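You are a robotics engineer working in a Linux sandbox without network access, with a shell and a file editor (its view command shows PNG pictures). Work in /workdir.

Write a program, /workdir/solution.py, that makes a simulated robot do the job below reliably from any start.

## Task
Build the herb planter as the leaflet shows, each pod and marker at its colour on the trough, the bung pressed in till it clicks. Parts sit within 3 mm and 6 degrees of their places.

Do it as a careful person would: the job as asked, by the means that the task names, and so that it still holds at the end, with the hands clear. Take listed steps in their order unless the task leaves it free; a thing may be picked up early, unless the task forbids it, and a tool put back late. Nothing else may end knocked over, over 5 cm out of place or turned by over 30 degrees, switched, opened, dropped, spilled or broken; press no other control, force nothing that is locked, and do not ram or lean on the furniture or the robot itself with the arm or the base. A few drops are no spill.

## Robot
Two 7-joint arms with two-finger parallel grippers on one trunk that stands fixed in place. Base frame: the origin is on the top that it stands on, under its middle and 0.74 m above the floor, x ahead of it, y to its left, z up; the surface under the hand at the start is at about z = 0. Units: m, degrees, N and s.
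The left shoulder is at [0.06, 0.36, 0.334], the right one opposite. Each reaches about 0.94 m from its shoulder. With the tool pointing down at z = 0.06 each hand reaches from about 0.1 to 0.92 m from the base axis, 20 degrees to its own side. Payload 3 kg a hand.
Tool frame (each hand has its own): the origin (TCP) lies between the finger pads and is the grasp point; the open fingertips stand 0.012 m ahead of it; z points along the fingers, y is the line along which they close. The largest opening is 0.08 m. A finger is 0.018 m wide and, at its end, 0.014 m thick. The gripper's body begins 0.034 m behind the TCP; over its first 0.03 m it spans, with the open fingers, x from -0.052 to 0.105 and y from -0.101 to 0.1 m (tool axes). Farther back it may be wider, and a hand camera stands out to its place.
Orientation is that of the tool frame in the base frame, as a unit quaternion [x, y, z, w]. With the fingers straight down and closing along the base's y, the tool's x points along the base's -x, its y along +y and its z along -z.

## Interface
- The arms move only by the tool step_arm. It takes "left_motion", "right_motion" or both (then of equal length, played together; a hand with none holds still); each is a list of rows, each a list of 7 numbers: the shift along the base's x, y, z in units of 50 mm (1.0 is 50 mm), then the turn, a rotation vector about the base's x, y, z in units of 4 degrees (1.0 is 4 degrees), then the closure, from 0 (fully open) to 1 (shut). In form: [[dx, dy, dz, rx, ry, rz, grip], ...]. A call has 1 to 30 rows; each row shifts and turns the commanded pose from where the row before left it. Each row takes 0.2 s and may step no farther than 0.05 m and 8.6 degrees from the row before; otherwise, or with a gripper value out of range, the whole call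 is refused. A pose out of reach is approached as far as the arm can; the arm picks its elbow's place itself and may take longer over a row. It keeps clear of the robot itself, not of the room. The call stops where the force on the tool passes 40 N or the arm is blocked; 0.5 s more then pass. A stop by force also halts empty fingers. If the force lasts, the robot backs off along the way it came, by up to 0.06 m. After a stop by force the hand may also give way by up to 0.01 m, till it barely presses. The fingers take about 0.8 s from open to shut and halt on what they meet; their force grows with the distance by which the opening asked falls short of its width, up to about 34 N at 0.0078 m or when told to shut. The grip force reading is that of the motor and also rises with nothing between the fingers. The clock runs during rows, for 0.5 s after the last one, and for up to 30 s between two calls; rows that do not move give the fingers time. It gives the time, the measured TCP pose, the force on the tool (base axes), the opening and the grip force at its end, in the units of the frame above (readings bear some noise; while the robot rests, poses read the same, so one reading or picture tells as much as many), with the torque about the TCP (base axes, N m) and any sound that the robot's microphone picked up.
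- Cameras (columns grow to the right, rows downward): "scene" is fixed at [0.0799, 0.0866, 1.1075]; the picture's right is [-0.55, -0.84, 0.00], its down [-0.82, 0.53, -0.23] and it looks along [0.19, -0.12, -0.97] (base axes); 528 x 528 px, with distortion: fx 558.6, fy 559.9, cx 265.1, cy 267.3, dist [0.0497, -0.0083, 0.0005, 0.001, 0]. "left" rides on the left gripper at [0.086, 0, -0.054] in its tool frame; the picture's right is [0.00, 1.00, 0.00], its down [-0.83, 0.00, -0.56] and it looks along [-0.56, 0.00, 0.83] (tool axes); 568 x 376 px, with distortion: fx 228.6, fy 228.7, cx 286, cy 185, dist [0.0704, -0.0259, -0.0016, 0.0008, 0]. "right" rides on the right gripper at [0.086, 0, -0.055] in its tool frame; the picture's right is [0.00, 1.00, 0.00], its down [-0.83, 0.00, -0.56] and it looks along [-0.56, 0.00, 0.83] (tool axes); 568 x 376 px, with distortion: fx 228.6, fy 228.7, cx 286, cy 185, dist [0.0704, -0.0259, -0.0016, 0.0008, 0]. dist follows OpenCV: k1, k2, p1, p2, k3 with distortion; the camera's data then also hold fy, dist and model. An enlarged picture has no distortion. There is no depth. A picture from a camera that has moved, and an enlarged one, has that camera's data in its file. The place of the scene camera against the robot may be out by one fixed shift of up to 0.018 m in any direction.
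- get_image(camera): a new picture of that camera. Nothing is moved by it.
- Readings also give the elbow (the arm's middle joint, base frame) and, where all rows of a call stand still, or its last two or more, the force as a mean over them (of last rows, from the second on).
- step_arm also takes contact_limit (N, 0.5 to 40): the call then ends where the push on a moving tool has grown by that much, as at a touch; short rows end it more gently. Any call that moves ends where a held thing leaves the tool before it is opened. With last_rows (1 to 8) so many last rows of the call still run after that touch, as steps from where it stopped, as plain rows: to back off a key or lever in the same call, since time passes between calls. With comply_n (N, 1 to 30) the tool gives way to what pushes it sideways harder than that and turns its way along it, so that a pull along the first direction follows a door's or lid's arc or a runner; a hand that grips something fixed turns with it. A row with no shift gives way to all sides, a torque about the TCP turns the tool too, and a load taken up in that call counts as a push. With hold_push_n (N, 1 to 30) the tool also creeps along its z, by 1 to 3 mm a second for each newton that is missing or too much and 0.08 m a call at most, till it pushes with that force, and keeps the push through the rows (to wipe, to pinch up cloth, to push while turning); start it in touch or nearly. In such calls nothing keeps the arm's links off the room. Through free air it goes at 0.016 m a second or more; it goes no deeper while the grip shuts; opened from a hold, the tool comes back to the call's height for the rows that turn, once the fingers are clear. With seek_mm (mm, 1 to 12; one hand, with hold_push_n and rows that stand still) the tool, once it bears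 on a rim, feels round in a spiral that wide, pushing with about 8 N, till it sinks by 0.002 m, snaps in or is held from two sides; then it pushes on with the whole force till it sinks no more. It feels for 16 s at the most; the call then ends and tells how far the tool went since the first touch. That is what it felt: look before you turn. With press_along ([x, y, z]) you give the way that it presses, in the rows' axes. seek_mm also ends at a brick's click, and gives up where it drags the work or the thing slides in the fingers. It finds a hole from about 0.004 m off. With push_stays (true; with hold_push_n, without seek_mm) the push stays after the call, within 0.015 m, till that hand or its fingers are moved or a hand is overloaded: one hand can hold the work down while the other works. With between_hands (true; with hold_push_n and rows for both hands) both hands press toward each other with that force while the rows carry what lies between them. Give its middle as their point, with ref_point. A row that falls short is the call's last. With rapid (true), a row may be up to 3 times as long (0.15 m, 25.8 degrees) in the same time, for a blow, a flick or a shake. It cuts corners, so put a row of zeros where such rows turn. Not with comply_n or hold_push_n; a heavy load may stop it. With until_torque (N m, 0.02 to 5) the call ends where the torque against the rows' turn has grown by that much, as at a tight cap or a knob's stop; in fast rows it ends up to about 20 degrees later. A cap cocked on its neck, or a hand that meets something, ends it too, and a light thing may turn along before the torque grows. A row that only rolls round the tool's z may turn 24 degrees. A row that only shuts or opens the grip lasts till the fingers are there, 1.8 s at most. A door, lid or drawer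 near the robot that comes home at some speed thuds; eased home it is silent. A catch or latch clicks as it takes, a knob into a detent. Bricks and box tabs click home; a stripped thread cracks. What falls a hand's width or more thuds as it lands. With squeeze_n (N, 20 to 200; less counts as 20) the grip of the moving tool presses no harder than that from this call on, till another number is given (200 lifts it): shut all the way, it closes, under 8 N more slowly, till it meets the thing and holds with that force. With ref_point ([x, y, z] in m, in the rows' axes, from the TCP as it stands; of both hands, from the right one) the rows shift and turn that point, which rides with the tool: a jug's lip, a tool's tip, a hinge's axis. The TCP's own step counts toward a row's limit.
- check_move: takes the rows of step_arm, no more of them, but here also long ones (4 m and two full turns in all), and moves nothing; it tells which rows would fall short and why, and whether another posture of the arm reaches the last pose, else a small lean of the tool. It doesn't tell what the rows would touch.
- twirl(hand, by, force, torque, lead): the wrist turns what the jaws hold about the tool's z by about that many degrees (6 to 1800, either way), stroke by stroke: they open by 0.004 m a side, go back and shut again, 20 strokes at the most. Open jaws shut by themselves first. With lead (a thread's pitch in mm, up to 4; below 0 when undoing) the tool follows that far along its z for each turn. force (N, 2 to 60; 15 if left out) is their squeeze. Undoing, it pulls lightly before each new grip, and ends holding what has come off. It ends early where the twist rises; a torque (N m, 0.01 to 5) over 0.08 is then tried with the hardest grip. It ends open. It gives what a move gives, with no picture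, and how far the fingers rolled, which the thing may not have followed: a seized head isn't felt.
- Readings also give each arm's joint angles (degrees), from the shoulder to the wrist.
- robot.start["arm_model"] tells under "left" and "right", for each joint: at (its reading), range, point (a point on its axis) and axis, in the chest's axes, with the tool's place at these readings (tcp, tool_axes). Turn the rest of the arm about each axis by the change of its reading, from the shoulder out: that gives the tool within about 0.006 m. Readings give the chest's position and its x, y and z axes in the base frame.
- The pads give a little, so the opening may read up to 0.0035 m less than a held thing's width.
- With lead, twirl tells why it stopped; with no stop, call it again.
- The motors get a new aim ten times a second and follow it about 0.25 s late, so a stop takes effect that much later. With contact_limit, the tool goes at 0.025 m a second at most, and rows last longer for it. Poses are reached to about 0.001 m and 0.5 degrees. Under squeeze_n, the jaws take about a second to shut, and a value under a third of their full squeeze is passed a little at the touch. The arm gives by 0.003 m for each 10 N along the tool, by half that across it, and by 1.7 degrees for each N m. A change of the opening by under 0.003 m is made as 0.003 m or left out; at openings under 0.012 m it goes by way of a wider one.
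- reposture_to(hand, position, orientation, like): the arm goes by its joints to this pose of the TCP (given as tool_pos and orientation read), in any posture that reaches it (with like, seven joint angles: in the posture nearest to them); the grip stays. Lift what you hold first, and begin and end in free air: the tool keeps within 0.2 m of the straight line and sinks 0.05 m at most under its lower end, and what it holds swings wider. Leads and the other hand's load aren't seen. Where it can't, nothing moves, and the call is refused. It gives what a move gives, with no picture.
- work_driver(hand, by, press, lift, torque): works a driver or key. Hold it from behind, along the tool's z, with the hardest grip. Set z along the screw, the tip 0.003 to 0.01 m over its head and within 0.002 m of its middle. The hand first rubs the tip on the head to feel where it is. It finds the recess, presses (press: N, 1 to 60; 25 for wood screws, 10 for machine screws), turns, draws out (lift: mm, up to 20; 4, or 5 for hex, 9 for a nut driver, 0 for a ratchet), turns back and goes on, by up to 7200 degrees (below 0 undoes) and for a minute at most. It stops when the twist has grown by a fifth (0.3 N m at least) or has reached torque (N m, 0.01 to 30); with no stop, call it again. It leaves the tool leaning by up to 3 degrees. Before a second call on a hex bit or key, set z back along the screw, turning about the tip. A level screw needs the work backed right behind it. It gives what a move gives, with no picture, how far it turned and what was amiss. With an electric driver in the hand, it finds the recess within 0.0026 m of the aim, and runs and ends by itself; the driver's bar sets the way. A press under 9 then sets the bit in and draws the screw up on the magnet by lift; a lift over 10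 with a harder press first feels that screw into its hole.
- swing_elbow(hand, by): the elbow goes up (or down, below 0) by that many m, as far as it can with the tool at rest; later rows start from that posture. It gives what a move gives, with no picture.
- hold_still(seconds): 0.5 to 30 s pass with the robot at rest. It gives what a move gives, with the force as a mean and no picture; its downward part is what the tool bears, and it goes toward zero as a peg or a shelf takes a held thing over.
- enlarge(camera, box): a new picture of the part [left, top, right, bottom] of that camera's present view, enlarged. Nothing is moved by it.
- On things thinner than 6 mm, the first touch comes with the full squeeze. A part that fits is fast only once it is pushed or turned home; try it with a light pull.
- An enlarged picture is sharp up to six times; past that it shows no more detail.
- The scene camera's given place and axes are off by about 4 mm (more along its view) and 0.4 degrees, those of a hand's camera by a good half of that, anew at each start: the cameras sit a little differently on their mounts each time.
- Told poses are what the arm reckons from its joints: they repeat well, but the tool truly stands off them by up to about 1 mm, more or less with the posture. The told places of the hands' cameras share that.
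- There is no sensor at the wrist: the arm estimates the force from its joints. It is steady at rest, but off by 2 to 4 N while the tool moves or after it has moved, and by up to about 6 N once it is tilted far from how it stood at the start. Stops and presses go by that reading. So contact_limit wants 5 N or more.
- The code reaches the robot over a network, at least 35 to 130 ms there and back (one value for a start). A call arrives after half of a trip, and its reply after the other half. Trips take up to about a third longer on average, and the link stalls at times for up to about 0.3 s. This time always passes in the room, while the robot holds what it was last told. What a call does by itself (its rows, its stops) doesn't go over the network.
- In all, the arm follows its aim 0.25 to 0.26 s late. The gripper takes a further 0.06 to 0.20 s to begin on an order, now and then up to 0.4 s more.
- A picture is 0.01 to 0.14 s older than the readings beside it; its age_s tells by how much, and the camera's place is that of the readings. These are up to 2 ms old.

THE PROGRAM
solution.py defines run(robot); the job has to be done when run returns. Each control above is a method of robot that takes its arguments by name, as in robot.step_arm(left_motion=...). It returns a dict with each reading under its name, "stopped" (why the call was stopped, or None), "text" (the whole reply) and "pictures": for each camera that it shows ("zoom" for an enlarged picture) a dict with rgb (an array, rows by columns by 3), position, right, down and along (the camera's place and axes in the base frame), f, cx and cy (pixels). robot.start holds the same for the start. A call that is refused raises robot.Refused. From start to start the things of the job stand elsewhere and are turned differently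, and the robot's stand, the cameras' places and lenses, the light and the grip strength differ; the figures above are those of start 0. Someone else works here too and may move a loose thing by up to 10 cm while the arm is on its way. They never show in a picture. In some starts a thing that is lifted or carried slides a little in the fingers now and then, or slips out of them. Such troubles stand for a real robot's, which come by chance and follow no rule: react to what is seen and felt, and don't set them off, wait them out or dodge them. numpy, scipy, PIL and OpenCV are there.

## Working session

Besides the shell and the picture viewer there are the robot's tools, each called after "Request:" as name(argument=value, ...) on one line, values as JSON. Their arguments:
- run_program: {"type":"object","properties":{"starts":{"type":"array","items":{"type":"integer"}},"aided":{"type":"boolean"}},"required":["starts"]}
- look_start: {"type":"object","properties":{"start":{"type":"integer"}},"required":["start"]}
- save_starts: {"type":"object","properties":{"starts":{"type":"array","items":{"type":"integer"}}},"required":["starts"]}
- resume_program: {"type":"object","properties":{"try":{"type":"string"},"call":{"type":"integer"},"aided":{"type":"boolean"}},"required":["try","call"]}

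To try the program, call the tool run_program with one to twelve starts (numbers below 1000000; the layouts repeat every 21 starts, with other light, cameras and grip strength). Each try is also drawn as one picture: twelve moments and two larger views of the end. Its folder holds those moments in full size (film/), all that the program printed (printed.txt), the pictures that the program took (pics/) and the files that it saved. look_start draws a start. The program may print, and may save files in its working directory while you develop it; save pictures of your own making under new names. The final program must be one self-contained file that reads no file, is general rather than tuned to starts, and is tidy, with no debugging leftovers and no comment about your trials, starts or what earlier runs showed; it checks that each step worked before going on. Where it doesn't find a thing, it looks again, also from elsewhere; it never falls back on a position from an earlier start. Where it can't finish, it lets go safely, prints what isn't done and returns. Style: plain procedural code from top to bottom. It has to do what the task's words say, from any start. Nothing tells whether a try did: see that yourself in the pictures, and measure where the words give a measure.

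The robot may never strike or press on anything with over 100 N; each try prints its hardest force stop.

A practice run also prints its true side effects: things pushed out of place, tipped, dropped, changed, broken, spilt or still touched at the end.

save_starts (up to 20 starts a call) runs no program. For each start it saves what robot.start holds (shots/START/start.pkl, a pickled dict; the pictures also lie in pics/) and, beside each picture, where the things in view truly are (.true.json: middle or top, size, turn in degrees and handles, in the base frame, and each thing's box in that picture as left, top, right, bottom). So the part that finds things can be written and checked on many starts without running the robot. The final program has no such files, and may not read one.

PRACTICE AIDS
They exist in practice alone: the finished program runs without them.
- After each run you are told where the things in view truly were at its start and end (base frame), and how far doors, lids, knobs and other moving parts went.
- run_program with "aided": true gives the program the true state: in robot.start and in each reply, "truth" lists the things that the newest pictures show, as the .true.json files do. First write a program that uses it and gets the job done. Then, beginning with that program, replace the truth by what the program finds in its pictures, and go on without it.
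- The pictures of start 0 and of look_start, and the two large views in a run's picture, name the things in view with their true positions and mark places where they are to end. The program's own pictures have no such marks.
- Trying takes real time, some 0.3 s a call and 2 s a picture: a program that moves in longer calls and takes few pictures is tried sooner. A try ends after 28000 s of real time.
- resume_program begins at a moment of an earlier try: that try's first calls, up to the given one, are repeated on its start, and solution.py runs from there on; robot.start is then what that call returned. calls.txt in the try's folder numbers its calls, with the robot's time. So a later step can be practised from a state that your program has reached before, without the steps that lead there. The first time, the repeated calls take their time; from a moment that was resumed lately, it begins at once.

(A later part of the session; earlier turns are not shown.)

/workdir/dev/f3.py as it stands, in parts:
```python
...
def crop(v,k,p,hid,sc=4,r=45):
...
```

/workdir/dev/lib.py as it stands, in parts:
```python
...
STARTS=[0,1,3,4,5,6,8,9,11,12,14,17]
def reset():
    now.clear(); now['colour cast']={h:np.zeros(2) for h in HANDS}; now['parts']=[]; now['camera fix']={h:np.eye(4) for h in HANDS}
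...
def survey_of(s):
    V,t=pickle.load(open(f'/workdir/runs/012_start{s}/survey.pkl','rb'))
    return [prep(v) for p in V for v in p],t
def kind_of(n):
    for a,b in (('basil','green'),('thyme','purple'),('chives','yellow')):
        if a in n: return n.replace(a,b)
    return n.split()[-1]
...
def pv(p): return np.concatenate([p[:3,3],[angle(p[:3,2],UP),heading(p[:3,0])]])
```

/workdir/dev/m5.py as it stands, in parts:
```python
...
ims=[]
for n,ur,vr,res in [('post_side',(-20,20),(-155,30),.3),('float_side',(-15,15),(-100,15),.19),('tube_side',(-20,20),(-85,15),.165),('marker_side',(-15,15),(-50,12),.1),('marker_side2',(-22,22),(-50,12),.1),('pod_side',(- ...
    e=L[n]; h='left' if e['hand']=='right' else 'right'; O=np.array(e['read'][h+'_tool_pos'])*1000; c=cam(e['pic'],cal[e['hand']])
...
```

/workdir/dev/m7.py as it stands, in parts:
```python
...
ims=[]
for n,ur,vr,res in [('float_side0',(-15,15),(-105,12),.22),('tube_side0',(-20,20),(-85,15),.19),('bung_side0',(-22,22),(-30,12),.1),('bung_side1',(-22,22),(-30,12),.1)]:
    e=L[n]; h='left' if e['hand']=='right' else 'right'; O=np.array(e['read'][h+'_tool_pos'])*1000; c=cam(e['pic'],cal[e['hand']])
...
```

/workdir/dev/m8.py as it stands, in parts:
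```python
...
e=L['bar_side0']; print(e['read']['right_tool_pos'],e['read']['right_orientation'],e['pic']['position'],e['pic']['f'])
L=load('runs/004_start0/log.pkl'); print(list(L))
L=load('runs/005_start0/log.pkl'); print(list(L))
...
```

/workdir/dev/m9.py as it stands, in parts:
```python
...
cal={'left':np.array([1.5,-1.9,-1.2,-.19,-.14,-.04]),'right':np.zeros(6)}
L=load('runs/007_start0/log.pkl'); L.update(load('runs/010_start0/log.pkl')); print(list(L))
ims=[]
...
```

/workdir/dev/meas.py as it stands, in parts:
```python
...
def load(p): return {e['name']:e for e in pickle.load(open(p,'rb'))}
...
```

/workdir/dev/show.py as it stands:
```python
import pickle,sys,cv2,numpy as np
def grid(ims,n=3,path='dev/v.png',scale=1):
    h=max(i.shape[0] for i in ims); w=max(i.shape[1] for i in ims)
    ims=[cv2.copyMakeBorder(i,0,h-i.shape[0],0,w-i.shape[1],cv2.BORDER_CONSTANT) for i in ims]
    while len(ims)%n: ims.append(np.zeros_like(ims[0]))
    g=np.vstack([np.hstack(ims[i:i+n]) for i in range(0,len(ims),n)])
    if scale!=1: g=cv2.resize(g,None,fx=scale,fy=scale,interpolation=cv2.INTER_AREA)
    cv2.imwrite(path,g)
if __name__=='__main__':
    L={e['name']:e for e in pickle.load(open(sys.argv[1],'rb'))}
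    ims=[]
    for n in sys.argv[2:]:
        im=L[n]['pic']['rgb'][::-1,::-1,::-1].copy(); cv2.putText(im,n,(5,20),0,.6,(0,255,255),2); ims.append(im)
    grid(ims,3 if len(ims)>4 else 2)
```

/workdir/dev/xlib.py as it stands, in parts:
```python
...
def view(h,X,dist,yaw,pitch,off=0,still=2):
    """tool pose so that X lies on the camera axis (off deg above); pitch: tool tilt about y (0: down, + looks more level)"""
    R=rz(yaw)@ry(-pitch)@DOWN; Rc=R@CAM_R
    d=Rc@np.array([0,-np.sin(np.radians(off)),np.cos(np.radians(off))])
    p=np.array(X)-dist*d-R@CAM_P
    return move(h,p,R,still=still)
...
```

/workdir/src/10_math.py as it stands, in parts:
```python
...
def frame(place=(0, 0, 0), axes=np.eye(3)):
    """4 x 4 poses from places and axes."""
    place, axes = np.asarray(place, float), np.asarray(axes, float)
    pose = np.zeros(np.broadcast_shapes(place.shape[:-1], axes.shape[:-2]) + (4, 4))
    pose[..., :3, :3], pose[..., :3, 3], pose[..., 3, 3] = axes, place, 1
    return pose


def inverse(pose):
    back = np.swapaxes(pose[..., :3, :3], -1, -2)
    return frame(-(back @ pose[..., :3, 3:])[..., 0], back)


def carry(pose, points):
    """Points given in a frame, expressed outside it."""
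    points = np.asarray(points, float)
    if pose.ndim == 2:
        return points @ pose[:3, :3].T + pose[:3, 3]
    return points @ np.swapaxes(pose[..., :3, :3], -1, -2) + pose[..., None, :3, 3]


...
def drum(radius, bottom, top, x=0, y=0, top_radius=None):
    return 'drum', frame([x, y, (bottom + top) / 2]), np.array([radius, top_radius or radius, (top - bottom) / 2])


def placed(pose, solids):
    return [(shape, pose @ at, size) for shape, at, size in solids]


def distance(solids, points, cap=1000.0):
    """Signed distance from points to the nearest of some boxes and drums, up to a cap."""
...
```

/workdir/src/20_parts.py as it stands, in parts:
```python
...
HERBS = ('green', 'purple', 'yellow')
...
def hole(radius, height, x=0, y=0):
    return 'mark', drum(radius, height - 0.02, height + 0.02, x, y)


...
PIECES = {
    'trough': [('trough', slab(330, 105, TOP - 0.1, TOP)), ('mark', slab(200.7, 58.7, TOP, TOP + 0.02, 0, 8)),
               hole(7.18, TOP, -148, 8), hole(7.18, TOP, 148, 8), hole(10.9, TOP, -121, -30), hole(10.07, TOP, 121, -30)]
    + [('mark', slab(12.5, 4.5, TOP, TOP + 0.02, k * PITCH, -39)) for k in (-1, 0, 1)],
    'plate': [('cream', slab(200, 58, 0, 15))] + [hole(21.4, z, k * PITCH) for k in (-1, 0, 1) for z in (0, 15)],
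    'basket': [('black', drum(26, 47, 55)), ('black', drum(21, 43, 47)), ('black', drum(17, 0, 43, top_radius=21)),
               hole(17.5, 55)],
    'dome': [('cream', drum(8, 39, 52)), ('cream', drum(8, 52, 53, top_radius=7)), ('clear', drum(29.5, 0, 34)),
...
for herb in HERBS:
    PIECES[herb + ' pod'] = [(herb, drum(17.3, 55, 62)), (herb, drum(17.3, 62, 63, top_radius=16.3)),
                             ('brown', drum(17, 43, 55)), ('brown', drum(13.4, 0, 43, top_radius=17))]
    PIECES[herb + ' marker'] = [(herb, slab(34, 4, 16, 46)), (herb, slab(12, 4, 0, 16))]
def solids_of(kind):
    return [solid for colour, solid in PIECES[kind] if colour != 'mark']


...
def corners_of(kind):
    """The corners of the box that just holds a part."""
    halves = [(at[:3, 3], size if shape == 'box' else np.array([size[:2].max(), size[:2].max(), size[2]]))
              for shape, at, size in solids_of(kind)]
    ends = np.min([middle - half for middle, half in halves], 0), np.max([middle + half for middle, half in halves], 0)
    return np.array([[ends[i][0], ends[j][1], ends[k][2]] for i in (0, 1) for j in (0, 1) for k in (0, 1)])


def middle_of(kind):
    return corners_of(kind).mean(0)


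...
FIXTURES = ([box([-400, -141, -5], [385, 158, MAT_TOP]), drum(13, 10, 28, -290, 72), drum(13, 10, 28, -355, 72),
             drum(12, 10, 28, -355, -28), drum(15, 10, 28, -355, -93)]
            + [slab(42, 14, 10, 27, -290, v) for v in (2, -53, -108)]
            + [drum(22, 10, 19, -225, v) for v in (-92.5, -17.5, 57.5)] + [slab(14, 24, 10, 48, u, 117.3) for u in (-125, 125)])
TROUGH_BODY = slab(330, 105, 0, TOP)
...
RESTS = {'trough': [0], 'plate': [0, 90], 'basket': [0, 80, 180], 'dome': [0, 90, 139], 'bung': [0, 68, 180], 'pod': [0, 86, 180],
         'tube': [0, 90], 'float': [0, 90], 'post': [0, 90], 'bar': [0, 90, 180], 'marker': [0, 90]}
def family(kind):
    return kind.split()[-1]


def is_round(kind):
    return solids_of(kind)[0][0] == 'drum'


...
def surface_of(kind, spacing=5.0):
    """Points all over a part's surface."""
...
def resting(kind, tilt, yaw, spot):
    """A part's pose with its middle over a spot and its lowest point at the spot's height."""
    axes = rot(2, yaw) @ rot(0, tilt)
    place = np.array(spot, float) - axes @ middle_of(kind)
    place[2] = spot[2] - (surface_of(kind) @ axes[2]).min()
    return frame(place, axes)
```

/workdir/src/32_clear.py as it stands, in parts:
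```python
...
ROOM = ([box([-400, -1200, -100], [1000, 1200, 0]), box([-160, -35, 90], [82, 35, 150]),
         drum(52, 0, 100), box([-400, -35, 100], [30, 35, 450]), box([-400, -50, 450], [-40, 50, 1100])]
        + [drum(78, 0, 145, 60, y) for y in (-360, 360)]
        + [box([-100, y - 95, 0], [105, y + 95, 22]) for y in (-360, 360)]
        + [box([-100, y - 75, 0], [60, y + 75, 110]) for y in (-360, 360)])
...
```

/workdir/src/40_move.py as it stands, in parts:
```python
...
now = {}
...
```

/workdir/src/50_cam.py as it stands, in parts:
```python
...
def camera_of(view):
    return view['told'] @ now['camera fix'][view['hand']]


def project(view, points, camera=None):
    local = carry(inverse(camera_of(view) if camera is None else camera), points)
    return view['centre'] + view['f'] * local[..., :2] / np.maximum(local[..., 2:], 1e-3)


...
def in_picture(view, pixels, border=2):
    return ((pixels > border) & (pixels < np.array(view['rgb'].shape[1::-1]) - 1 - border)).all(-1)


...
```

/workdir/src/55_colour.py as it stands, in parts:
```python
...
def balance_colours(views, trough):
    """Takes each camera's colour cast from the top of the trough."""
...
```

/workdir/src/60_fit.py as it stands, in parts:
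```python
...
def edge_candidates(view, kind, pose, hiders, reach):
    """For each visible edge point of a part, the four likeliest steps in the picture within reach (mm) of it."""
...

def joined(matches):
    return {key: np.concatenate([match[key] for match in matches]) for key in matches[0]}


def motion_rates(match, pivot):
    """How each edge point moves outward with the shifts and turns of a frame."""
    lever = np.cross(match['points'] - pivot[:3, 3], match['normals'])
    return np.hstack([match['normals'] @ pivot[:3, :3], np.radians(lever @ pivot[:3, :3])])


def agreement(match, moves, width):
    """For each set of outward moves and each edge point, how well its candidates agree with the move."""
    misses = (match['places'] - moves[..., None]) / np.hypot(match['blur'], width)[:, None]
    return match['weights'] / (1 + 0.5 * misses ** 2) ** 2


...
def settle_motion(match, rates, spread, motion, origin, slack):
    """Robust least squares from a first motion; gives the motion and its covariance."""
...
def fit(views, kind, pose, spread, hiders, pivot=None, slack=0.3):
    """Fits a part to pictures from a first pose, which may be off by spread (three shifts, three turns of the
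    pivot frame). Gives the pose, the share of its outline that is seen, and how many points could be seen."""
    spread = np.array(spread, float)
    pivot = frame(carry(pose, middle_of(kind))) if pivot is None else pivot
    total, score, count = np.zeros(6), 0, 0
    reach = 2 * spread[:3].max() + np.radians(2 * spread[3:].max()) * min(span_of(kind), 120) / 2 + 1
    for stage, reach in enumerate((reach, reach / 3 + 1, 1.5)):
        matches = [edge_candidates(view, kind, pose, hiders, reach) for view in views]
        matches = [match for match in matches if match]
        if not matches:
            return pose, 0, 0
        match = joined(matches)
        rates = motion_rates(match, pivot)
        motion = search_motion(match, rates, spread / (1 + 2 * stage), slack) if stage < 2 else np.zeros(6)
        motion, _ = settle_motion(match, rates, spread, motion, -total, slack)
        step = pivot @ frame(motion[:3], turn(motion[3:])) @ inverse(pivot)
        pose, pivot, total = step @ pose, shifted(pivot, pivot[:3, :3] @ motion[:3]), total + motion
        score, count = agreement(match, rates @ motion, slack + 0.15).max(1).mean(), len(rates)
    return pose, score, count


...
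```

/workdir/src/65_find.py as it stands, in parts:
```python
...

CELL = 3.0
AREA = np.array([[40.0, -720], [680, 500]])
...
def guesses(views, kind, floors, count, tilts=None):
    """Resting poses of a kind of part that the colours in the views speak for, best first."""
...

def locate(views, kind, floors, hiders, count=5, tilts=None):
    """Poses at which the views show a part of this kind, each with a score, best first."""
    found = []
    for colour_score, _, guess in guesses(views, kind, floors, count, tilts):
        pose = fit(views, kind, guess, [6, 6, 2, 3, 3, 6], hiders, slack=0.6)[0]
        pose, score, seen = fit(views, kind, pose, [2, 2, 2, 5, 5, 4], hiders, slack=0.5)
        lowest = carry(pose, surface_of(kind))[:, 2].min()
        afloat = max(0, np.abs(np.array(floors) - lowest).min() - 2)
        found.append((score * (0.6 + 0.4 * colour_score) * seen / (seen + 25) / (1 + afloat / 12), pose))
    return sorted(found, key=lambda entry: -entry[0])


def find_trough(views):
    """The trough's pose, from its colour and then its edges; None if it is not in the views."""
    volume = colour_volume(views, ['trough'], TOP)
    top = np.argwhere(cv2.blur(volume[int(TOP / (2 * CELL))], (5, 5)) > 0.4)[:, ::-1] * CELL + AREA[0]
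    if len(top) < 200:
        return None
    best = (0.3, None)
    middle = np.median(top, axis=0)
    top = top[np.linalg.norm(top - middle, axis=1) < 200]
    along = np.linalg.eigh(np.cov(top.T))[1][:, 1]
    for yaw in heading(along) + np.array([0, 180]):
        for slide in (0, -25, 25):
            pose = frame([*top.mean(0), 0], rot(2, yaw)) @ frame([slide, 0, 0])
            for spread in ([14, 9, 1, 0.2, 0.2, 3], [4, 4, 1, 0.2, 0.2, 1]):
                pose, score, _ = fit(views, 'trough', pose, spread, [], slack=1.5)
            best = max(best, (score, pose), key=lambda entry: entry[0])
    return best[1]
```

View /workdir/dev/v.png

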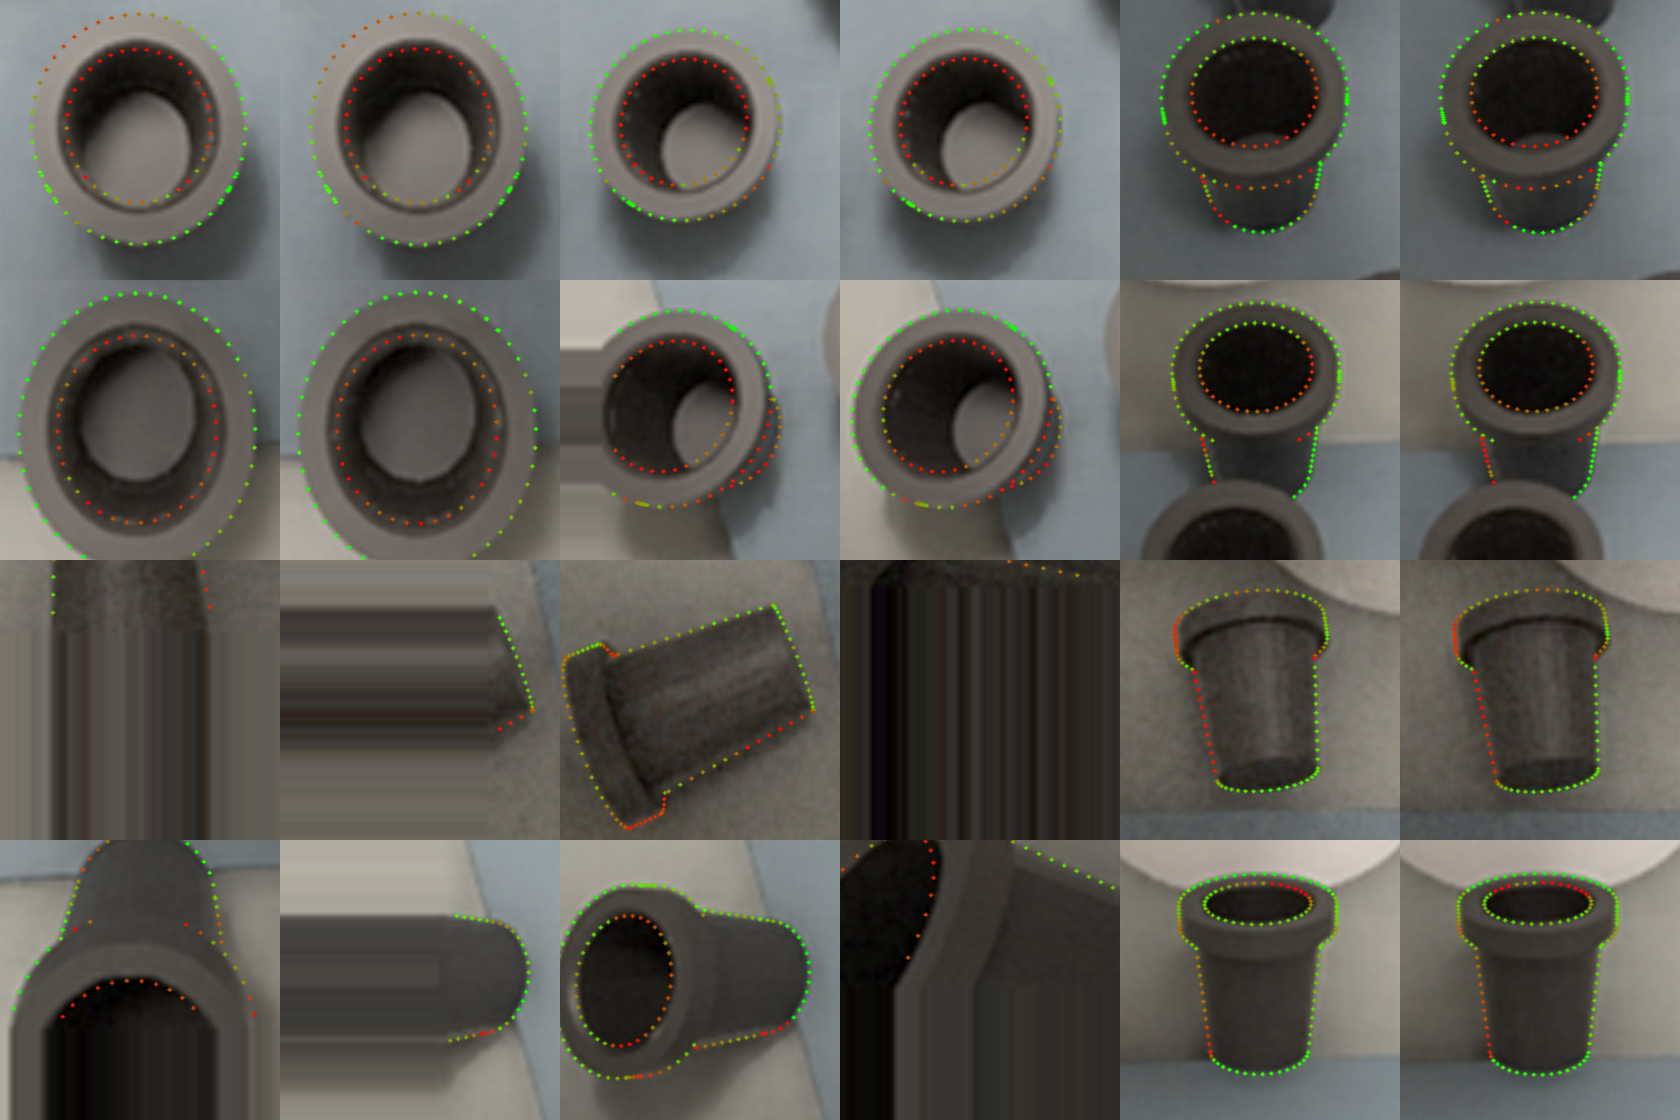

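```bash
cd /workdir && sed -i 's/hole(17.5, 55)/hole(19, 55)/' src/20_parts.py && cat > dev/dims.py <<'E'
def dims(kind,instances,reach=1.5,slack=.3,spread=(2,2,2,3,3,3)):
    """instances: (views,pose,hiders). joint linear fit of poses and per-edge offsets"""
    rows=[];names={}
    M=[];R=[];G=[]
    for views,pose,hid in instances:
        ms=[m for m in (edge_candidates(v,kind,pose,hid,reach) for v in views) if m]
        if not ms: continue
        m=joined(ms); L=carry(inverse(pose),m['points']); n=m['normals']@pose[:3,:3]; g=[]
        zs=sorted({round(at[2,3]+k*sz[2],1) for _,(_,at,sz) in PIECES[kind] for k in(-1,1)})
        for p,nn in zip(L,n):
            z=round(p[2],1); e={}
            if is_round(kind):
                r=np.hypot(*p[:2]); rad=nn[:2]@p[:2]/r
                if z in zs and abs(p[2]-z)<.03: e[f'z{z}r{r:.1f}:r']=rad; e[f'z{z}r{r:.1f}:z']=nn[2]
                else:
                    k=np.searchsorted(zs,p[2]); f=(p[2]-zs[k-1])/(zs[k]-zs[k-1])
                    if zs[k]-zs[k-1]>30: e[f'side{zs[k-1]}-{zs[k]}:lo']=rad*(1-f); e[f'side{zs[k-1]}-{zs[k]}:hi']=rad*f
                    else: e[f'side{zs[k-1]}-{zs[k]}']=rad
            else:
                for c,(sh,at,sz) in PIECES[kind]:
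                    q=p-at[:3,3]
                    if sh=='drum' and abs(np.hypot(*q[:2])-sz[0])<.02 and abs(q[2])<.1: e={f'hole{sz[0]}z{at[2,3]:.0f}':nn[:2]@q[:2]/sz[0]}
                    if sh=='box' and (abs(q)<sz+.01).all() and (abs(abs(q)-sz)<.005).sum()>=2:
                        e={f'box{2*sz[0]:.0f}:'+'xyz'[k]+('+-'[int(q[k]<0)] if k==2 else ''):nn[k]*(np.sign(q[k]) if k<2 else 1) for k in range(3) if abs(abs(q[k])-sz[k])<.005}
            g.append(e)
        M.append(m);R.append(motion_rates(m,pose));G+=g
    names=sorted({k for e in G for k in e}); N=len(G); J=np.zeros((N,len(names)+6*len(M))); i=0
    for k,r in enumerate(R): J[i:i+len(r),len(names)+6*k:len(names)+6*k+6]=r; i+=len(r)
    for i,e in enumerate(G):
        for k,v in e.items(): J[i,names.index(k)]=v
    sp=np.r_[np.full(len(names),.7),np.tile(spread,len(M))]; m=joined(M)
    x,C=settle_motion(m,J,sp,0*sp,0*sp,slack+.3); x,C=settle_motion(m,J,sp,x,0*sp,slack)
    a=agreement(m,J@x,slack+.15).max(1)
    print(kind,len(M),'score %.2f -> %.2f'%(agreement(m,0*J@x,slack+.15).max(1).mean(),a.mean()))
    print('   '+'; '.join('%s %+.2f (n%d a%.2f)'%(n,x[i],(J[:,i]!=0).sum(),a[J[:,i]!=0].mean()) for i,n in enumerate(names) if C[i,i]<.12))
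E
cat > dev/f4.py <<'E'
exec(open('/workdir/dev/lib.py').read()); exec(open('/workdir/dev/dims.py').read())
F=pickle.load(open('dev/fits.pkl','rb')); I={}
for s in STARTS[:7]:
    reset(); V,t=survey_of(s); T,fix,out=F[s]; now['camera fix']=fix; balance_colours(V,T)
    cast=dict(now['colour cast'])
    for v in V:
        v['told']=camera_of(v); h=v['hand']; v['smooth']=((v['smooth']+8)*np.exp([-cast[h][0],0,-cast[h][1]])-8).astype(np.float32); del v['rgb']; v['rgb']=v['smooth']
    reset()
    out=out+[('bung',locate(V,'bung',[0,10],[],2,[0])[0][1],[])]
    for k,p,hid in out:
        hid=hid+placed(T,FIXTURES); q,sc,n=fit(V,k,p,[1.5,1.5,1,2,2,2],hid)
        if sc>.3: I.setdefault(k,[]).append((V,q,hid))
for k in I:
    if 'purple' not in k and 'yellow' not in k: dims(k,I[k])
E
time python3 dev/f4.py
```

```text
plate 7 score 0.66 -> 0.69
   box200:x -0.41 (n3015 a0.57); box200:y -0.29 (n5484 a0.57); box200:z+ +0.55 (n3689 a0.86); box200:z- +0.57 (n2850 a0.31); hole21.4z15 -0.26 (n9627 a0.76)
basket 21 score 0.47 -> 0.48
   side0.0-43.0:hi -0.21 (n1247 a0.34); side0.0-43.0:lo -0.99 (n1247 a0.34); side47.0-55.0 -0.10 (n1680 a0.64); z-0.0r17.0:r -0.40 (n758 a0.30); z0.0r17.0:r -0.53 (n834 a0.30); z0.0r17.0:z -0.34 (n834 a0.30); z47.0r26.0:r -0.16 (n3387 a0.42); z47.0r26.0:z -0.45 (n3387 a0.42); z55.0r19.0:r +0.42 (n6810 a0.39); z55.0r19.0:z -0.60 (n6810 a0.39); z55.0r26.0:r -0.08 (n5297 a0.67); z55.0r26.0:z +0.61 (n5297 a0.67)
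dome 13 score 0.56 -> 0.57
   side0.0-34.0:hi +0.20 (n1501 a0.46); side0.0-34.0:lo +0.17 (n1501 a0.46); side34.0-39.0 +0.16 (n60 a0.61); side39.0-52.0 -0.13 (n770 a0.68); z-0.0r29.5:r -0.14 (n408 a0.41); z-0.0r29.5:z -0.00 (n408 a0.41); z0.0r29.5:r +0.03 (n1470 a0.44); z0.0r29.5:z +0.24 (n1470 a0.44); z34.0r29.5:r +0.20 (n2681 a0.58); z34.0r29.5:z -0.32 (n2681 a0.58); z39.0r8.0:r -0.16 (n1216 a0.59); z39.0r8.0:z +0.01 (n1216 a0.59); z52.0r8.0:r -0.06 (n1201 a0.78); z52.0r8.0:z -0.34 (n1201 a0.78); z53.0r7.0:r -0.29 (n124 a0.72); z53.0r7.0:z +0.01 (n124 a0.72)
green pod 7 score 0.48 -> 0.56
   side0.0-43.0:hi +0.42 (n1002 a0.39); side0.0-43.0:lo +0.39 (n1002 a0.39); side43.0-55.0 +0.53 (n268 a0.28); side55.0-62.0 +0.38 (n164 a0.65); z-0.0r13.4:r -0.10 (n38 a0.23); z0.0r13.4:r -0.32 (n105 a0.36); z43.0r17.0:r +0.63 (n286 a0.29); z55.0r17.3:r -0.85 (n1054 a0.63); z55.0r17.3:z -1.94 (n1054 a0.63); z62.0r17.3:r -0.19 (n920 a0.80); z62.0r17.3:z +0.74 (n920 a0.80)
green marker 7 score 0.65 -> 0.70
   box12:y -0.02 (n15 a0.76); box34:x -0.51 (n873 a0.64); box34:y -0.01 (n1188 a0.72)
float 7 score 0.64 -> 0.74
   side0.0-22.0 -0.04 (n40 a0.87); side22.0-78.0:hi -0.25 (n397 a0.80); side22.0-78.0:lo -0.29 (n397 a0.80); side78.0-100.0 -0.04 (n224 a0.95); z100.0r6.2:r -0.08 (n111 a0.94); z100.0r6.3:r -0.05 (n61 a0.94); z22.0r2.5:r -0.46 (n211 a0.29); z22.0r6.5:r -0.10 (n184 a0.56); z78.0r6.2:r -0.57 (n65 a0.84); z78.0r6.3:r -0.44 (n70 a0.87)
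post 16 score 0.68 -> 0.71
   side158.0-170.0 +0.01 (n168 a0.82); side3.0-158.0:hi -0.14 (n2538 a0.72); side3.0-158.0:lo -0.19 (n2538 a0.72); z158.0r7.0:r +0.02 (n325 a0.71); z170.0r4.0:r -0.14 (n393 a0.64)
bar 7 score 0.59 -> 0.64
   box241:x -0.49 (n912 a0.60); box241:y -0.07 (n5138 a0.75); box241:z+ +0.53 (n6050 a0.73); box330:x -0.49 (n2550 a0.49); box330:y -0.31 (n7047 a0.50); box330:z+ +0.45 (n3826 a0.73); box330:z- +0.99 (n3855 a0.35); hole4.57z13 -0.43 (n3215 a0.79)
bung 7 score 0.61 -> 0.64
   side8.0-20.0 -0.22 (n607 a0.66); z1.5r10.6:r +0.23 (n275 a0.50); z20.0r13.7:r -0.14 (n740 a0.75); z20.0r13.7:z -0.04 (n740 a0.75); z20.0r13.8:r -0.14 (n558 a0.77); z20.0r13.8:z +0.08 (n558 a0.77); z8.0r13.7:r -0.26 (n584 a0.53); z8.0r13.8:r -0.51 (n438 a0.48)
tube 5 score 0.38 -> 0.47
   side0.0-84.0:hi -1.78 (n388 a0.56); side0.0-84.0:lo -0.63 (n388 a0.56); z84.0r9.8:r -0.11 (n156 a0.24)
real	0m24.826s
user	0m30.596s
sys	0m0.309s
```

```bash
cd /workdir && python3 - <<'E'
s=open('/workdir/src/20_parts.py').read()
s=s.replace("""(herb, drum(17.3, 55, 62)), (herb, drum(17.3, 62, 63, top_radius=16.3)),
                             ('brown', drum(17, 43, 55)), ('brown', drum(13.4, 0, 43, top_radius=17))]""","""(herb, drum(17.3, 54, 62)), (herb, drum(17.3, 62, 63, top_radius=16.3)),
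                             ('brown', drum(17.28, 43, 54)), ('brown', drum(13.4, 0, 43, top_radius=17.28))]""")
s=s.replace("drum(17, 0, 43, top_radius=21)","drum(16.7, 0, 43, top_radius=21)").replace("hole(19, 55)","hole(19.2, 55)")
open('/workdir/src/20_parts.py','w').write(s)
s=open('/workdir/src/60_fit.py').read()
s=s.replace("""    total, score, count = np.zeros(6), 0, 0
""","""    views = [view for view in views if shows(view, carry(pose, corners_of(kind)))]
    total, score, count = np.zeros(6), 0, 0
""")
s=s.replace('''def joined(''','''def shows(view, points):
    """Whether the box round these points reaches into a view."""
    pixels = project(view, points)
    return (pixels.max(0) > 0).all() and (pixels.min(0) < view['rgb'].shape[1::-1]).all()


def joined(''')
open('/workdir/src/60_fit.py','w').write(s)
s=open('/workdir/src/65_find.py').read()
a=s.index("def locate("); b=s.index("def find_trough(")
s=s[:a]+'''def rated(views, kind, guess, floors, hiders, widely=True):
    """Fits a part from a guess. Gives a score for the match, which falls if the pose is impossible, and the pose."""
    pose, score, seen = fit(views, kind, guess, [6, 6, 2, 5, 5, 8], hiders, slack=0.6) if widely else (guess, 1, 0)
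    if score > 0.1:
        pose, score, seen = fit(views, kind, pose, [2, 2, 2, 5, 5, 4], hiders, slack=0.5)
    surface = carry(pose, surface_of(kind))
    afloat = max(0, np.abs(np.array(floors) - surface[:, 2].min()).min() - 2)
    overlap = max(0, -distance([solid for solid in hiders if not is_fixture(solid)], surface, 5).min() - 2)
    return score * seen / (seen + 25) / (1 + afloat / 12 + overlap / 5), pose


def locate(views, kind, floors, hiders, wanted=1):
    """Up to so many poses at which the views show a part of this kind, each with its score."""
    tried = [rated(views, kind, guess, floors, hiders) for _, _, guess in guesses(views, kind, floors, 2 + 4 * wanted)]
    found = []
    for _ in range(wanted + 2):
        if not tried or len(found) == wanted:
            break
        score, pose = max(tried, key=lambda entry: entry[0])
        middle = carry(pose, middle_of(kind))
        if score < SURE:
            floor = max([height for height in floors if height < carry(pose, surface_of(kind))[:, 2].min() + 5] or [0])
            for tilt in RESTS[family(kind)] + [22]:
                for yaw in [0] if is_round(kind) and tilt % 180 == 0 else range(0, 360, 45):
                    other = rated(views, kind, resting(kind, tilt, yaw, [*middle[:2], floor]), floors, hiders)
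                    score, pose = max((score, pose), other, key=lambda entry: entry[0])
            score, pose = max((score, pose), rated(views, kind, pose, floors, hiders), key=lambda entry: entry[0])
        body = placed(pose, solids_of(kind))
        tried = [(rating, at) for rating, at in tried if distance(body, carry(at, surface_of(kind)), 5).min() > -3
                 and np.linalg.norm(carry(at, middle_of(kind)) - middle) > 12]
        if score > LIKELY:
            found.append((score, pose))
            hiders = hiders + body
    return found


'''+s[b:]
s=s.replace("CELL = 3.0","SURE, LIKELY = 0.4, 0.27\nCELL = 3.0")
s=s.replace("[solid for solid in hiders if not is_fixture(solid)]","[solid for solid in hiders if solid[1][2, 3] > 25]")
open('/workdir/src/65_find.py','w').write(s)
E
cat > dev/f1.py <<'E'
exec(open('/workdir/dev/lib.py').read())
F=pickle.load(open('dev/fits.pkl','rb'))
KINDS=[('plate',1),('bar',1),('post',2),('float',1),('tube',1)]+[(h+' pod',1) for h in HERBS]+[(h+' marker',1) for h in HERBS]+[('bung',1),('dome',3),('basket',3)]
for s in (map(int,sys.argv[1:]) if sys.argv[1:] else STARTS):
    reset(); V,t=survey_of(s); t00=time.time()
    T0=F[s][0]; now['camera fix']=F[s][1]; balance_colours(V,T0)
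    hid=placed(T0,FIXTURES+[TROUGH_BODY])+ROOM; o=[]
    for k,n in KINDS:
        g=locate(V,k,[49] if k=='bar' else [0,10],hid,n)
        tr=[(np.array(x['centre'])*1000,x['tilt']) for x in t if kind_of(x['name'])==k]
        e=[]
        for sc,q in g:
            hid=hid+placed(q,solids_of(k))
            m=carry(q,middle_of(k)); d=[np.linalg.norm(m-x) for x,_ in tr]
            good=d and min(d)<4 and abs(pv(q)[3]-tr[np.argmin(d)][1])<5
            e.append('%.2f'%sc+('' if good or (not d and pv(q)[3]<4) else ' !t%d%s'%(pv(q)[3],carry(inverse(T0),m).round().astype(int).tolist())+(' d%.0f t%d'%(min(d),tr[np.argmin(d)][1]) if d else '')))
        o.append(k[:1]+k.split()[-1][:4]+' '+','.join(e)+(' MISSING' if len(g)<n else ''))
    print(s,round(time.time()-t00),' | '.join(o),flush=True)
E
export OMP_NUM_THREADS=1 OPENBLAS_NUM_THREADS=1; (python3 dev/f1.py 0 1 3 4 5 6 > /tmp/a.txt 2>&1 &  python3 dev/f1.py 8 9 11 12 14 17 > /tmp/b.txt 2>&1; wait); cat /tmp/a.txt /tmp/b.txt
```

```text
0 44 pplat 0.65 | bbar 0.63 | ppost 0.72,0.63 | ffloa 0.61 | ttube 0.33 | gpod 0.54 | ppod 0.57 | ypod 0.57 | gmark 0.62 | pmark 0.58 | ymark 0.63 | bbung 0.63 | ddome 0.66,0.60,0.53 | bbask 0.55,0.43,0.56
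1 38 pplat 0.69 | bbar 0.65 | ppost 0.68,0.56 | ffloa 0.56 | ttube 0.35 | gpod 0.52 | ppod 0.56 | ypod 0.64 | gmark 0.58 | pmark 0.61 | ymark 0.59 | bbung 0.57 | ddome 0.58,0.57,0.44 | bbask 0.52,0.50,0.48
3 37 pplat 0.69 | bbar 0.66 | ppost 0.71,0.66 | ffloa 0.64 | ttube 0.38 | gpod 0.53 | ppod 0.61 | ypod 0.67 | gmark 0.64 | pmark 0.63 | ymark 0.62 | bbung 0.45 !t10[165, -199, 4] | ddome 0.61,0.57,0.46 | bbask 0.51,0.50,0.49
4 37 pplat 0.70 | bbar 0.66 | ppost 0.72,0.68 | ffloa 0.65 | ttube 0.37 | gpod 0.57 | ppod 0.60 | ypod 0.67 | gmark 0.65 | pmark 0.66 | ymark 0.67 | bbung 0.79 !t176[171, -190, 10] | ddome 0.62,0.54,0.53 | bbask 0.54,0.46,0.40
5 43 pplat 0.68 | bbar  MISSING | ppost 0.64,0.52 | ffloa 0.51 | ttube 0.31 | gpod 0.51 | ppod 0.47 | ypod 0.64 | gmark 0.57 | pmark 0.57 | ymark 0.62 | bbung 0.60 | ddome 0.61,0.55,0.45 | bbask 0.57,0.45,0.44
6 48 pplat 0.64 | bbar  MISSING | ppost 0.61,0.54 | ffloa 0.55 | ttube 0.35 !t2[-358, -94, 49] d5 t0 | gpod 0.49 | ppod 0.49 | ypod 0.61 | gmark 0.58 | pmark 0.61 | ymark 0.61 | bbung 0.60 | ddome 0.62 !t0[368, 106, 36] d113 t0,0.56,0.53 !t1[385, -88, 35] d102 t0 | bbask 0.59,0.51,0.41
8 47 pplat 0.67 | bbar 0.57 | ppost 0.67,0.61 | ffloa 0.58 | ttube 0.30 !t24[-366, -106, 53] d15 t0 | gpod 0.51 | ppod 0.54 | ypod 0.62 | gmark 0.60 | pmark 0.57 | ymark 0.53 | bbung 0.50 !t10[164, -182, 10] | ddome 0.61,0.61,0.44 | bbask 0.51,0.44,0.44
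9 40 pplat 0.68 | bbar 0.68 | ppost 0.73,0.63 | ffloa 0.64 | ttube 0.42 | gpod 0.51 | ppod 0.54 | ypod 0.63 | gmark 0.65 | pmark 0.66 | ymark 0.59 | bbung 0.63 | ddome 0.64,0.61,0.55 | bbask 0.54,0.51,0.49
11 42 pplat 0.69 | bbar 0.69 | ppost 0.65,0.57 | ffloa 0.56 | ttube 0.34 !t22[-366, -105, 51] d16 t0 | gpod 0.51 | ppod 0.56 | ypod 0.64 | gmark 0.58 | pmark 0.61 | ymark 0.63 | bbung 0.55 | ddome 0.67,0.54,0.54 | bbask 0.53,0.45,0.54
12 36 pplat 0.68 | bbar 0.64 | ppost 0.69,0.63 | ffloa 0.63 | ttube 0.36 !t3[-358, -94, 51] d5 t0 | gpod 0.61 | ppod 0.56 | ypod 0.58 | gmark 0.65 | pmark 0.64 | ymark 0.67 | bbung 0.57 | ddome 0.55,0.50,0.49 | bbask 0.51,0.49,0.41
14 40 pplat 0.64 | bbar 0.61 | ppost 0.71,0.60 | ffloa 0.64 | ttube 0.36 | gpod 0.53 | ppod 0.51 | ypod 0.58 | gmark 0.61 | pmark 0.64 | ymark 0.61 | bbung 0.56 | ddome 0.64,0.61,0.44 | bbask 0.54,0.53,0.52
17 54 pplat 0.58 | bbar 0.59 | ppost 0.63,0.56 | ffloa 0.55 | ttube 0.41 | gpod 0.49 | ppod 0.45 | ypod 0.58 | gmark 0.56 | pmark 0.62 | ymark 0.55 | bbung 0.43 !t64[140, -162, 15] | ddome 0.47,0.37,0.36 | bbask 0.45,0.42,0.36
```

```bash
cd /workdir && cat > dev/f5.py <<'E'
exec(open('/workdir/dev/f3.py').read().split("if __name__")[0])
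ims=[]
for s,k in ((3,'bung'),(4,'bung'),(17,'bung'),(8,'tube'),(11,'tube')):
    reset(); V,t=survey_of(s); T0=F[s][0]; now['camera fix']=F[s][1]; balance_colours(V,T0)
    hid=placed(T0,FIXTURES+[TROUGH_BODY])+ROOM
    p=locate(V,k,[0,10],hid)[0][1] if k=='bung' else T0@frame([-355,-93,10])
    c=[c for c in (crop(v,k,p,hid,*((6,30) if k=='bung' else (4,45))) for v in V if in_picture(v,project(v,carry(p,middle_of(k))),10)) if c is not None]; c=c[:6]; ims+=c+[c[0]*0]*(6-len(c))
grid(ims,6)
E
python3 dev/f5.py
```

```text
(no output)
```

View /workdir/dev/v.png

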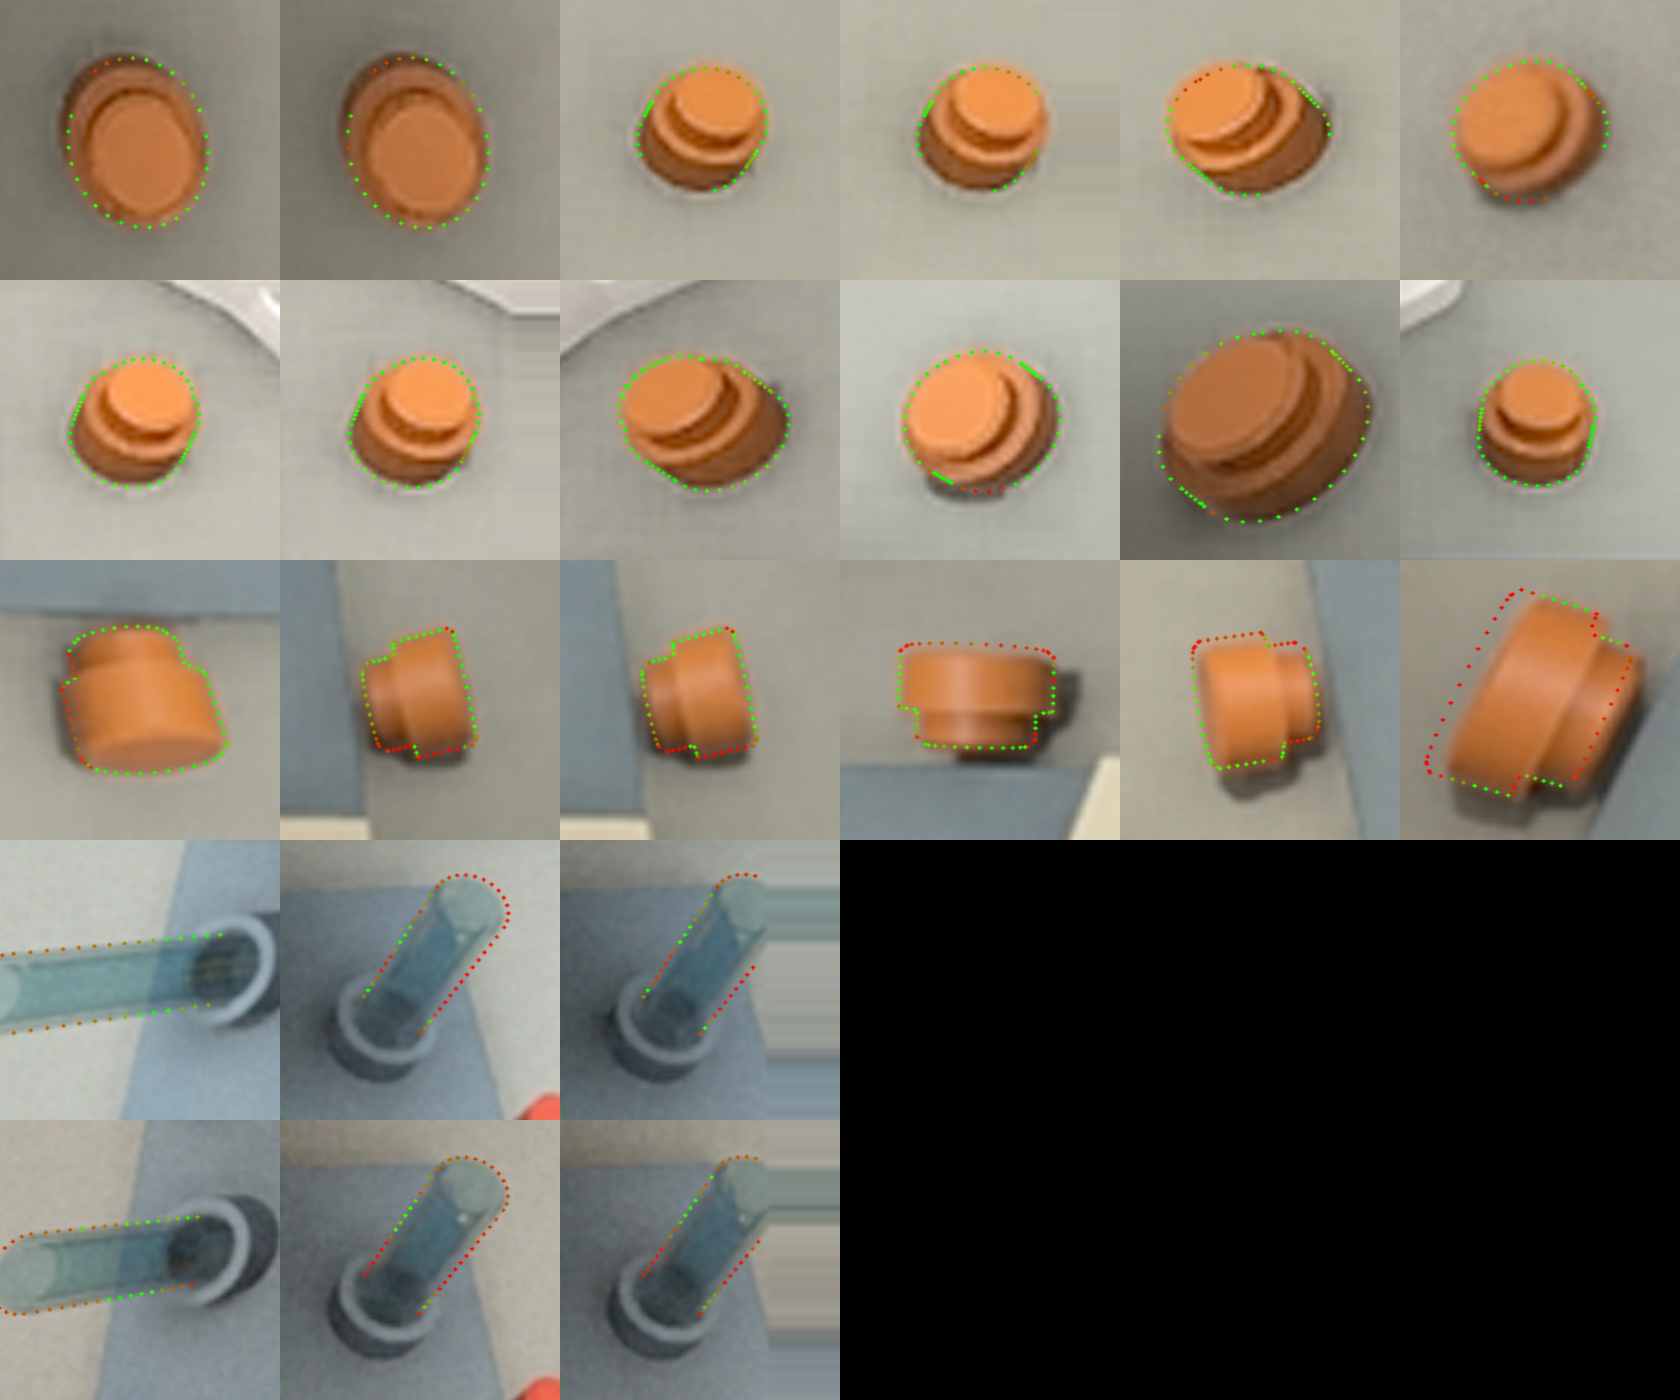

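```bash
cd /workdir && python3 - <<'E'
import sys; sys.path.insert(0,'dev')
from meas import *
L=load('runs/007_start0/log.pkl'); L.update(load('runs/010_start0/log.pkl')); L.update({k+'_':v for k,v in load('runs/004_start0/log.pkl').items()})
ims=[]
for n in ['tube_','tube_side0','float_side0','post_own','post_side','marker_own','pod_own','basket_own']:
    im=L[n]['pic']['rgb'][::-1,::-1,::-1].copy(); cv2.putText(im,n,(5,20),0,.6,(0,255,255),2); ims.append(im)
L=load('runs/010_start0/log.pkl'); print(list(L))
for n in ['tube_own','float_own','bung_own']:
    im=L[n]['pic']['rgb'][::-1,::-1,::-1].copy(); cv2.putText(im,n,(5,20),0,.6,(0,255,255),2); ims.append(im)
grid(ims[:4]+ims[5:7]+ims[8:],3)
E
```

```text
['mast', 'float_own', 'float_side0', 'tube_own', 'tube_side0', 'bung_own', 'bung_side0', 'bung_side1', 'dome_own', 'dome_side0', 'dome_side1', 'plate_own', 'plate_side0', 'plate_side1', 'bar_own', 'bar_side0', 'bar_side1']
```

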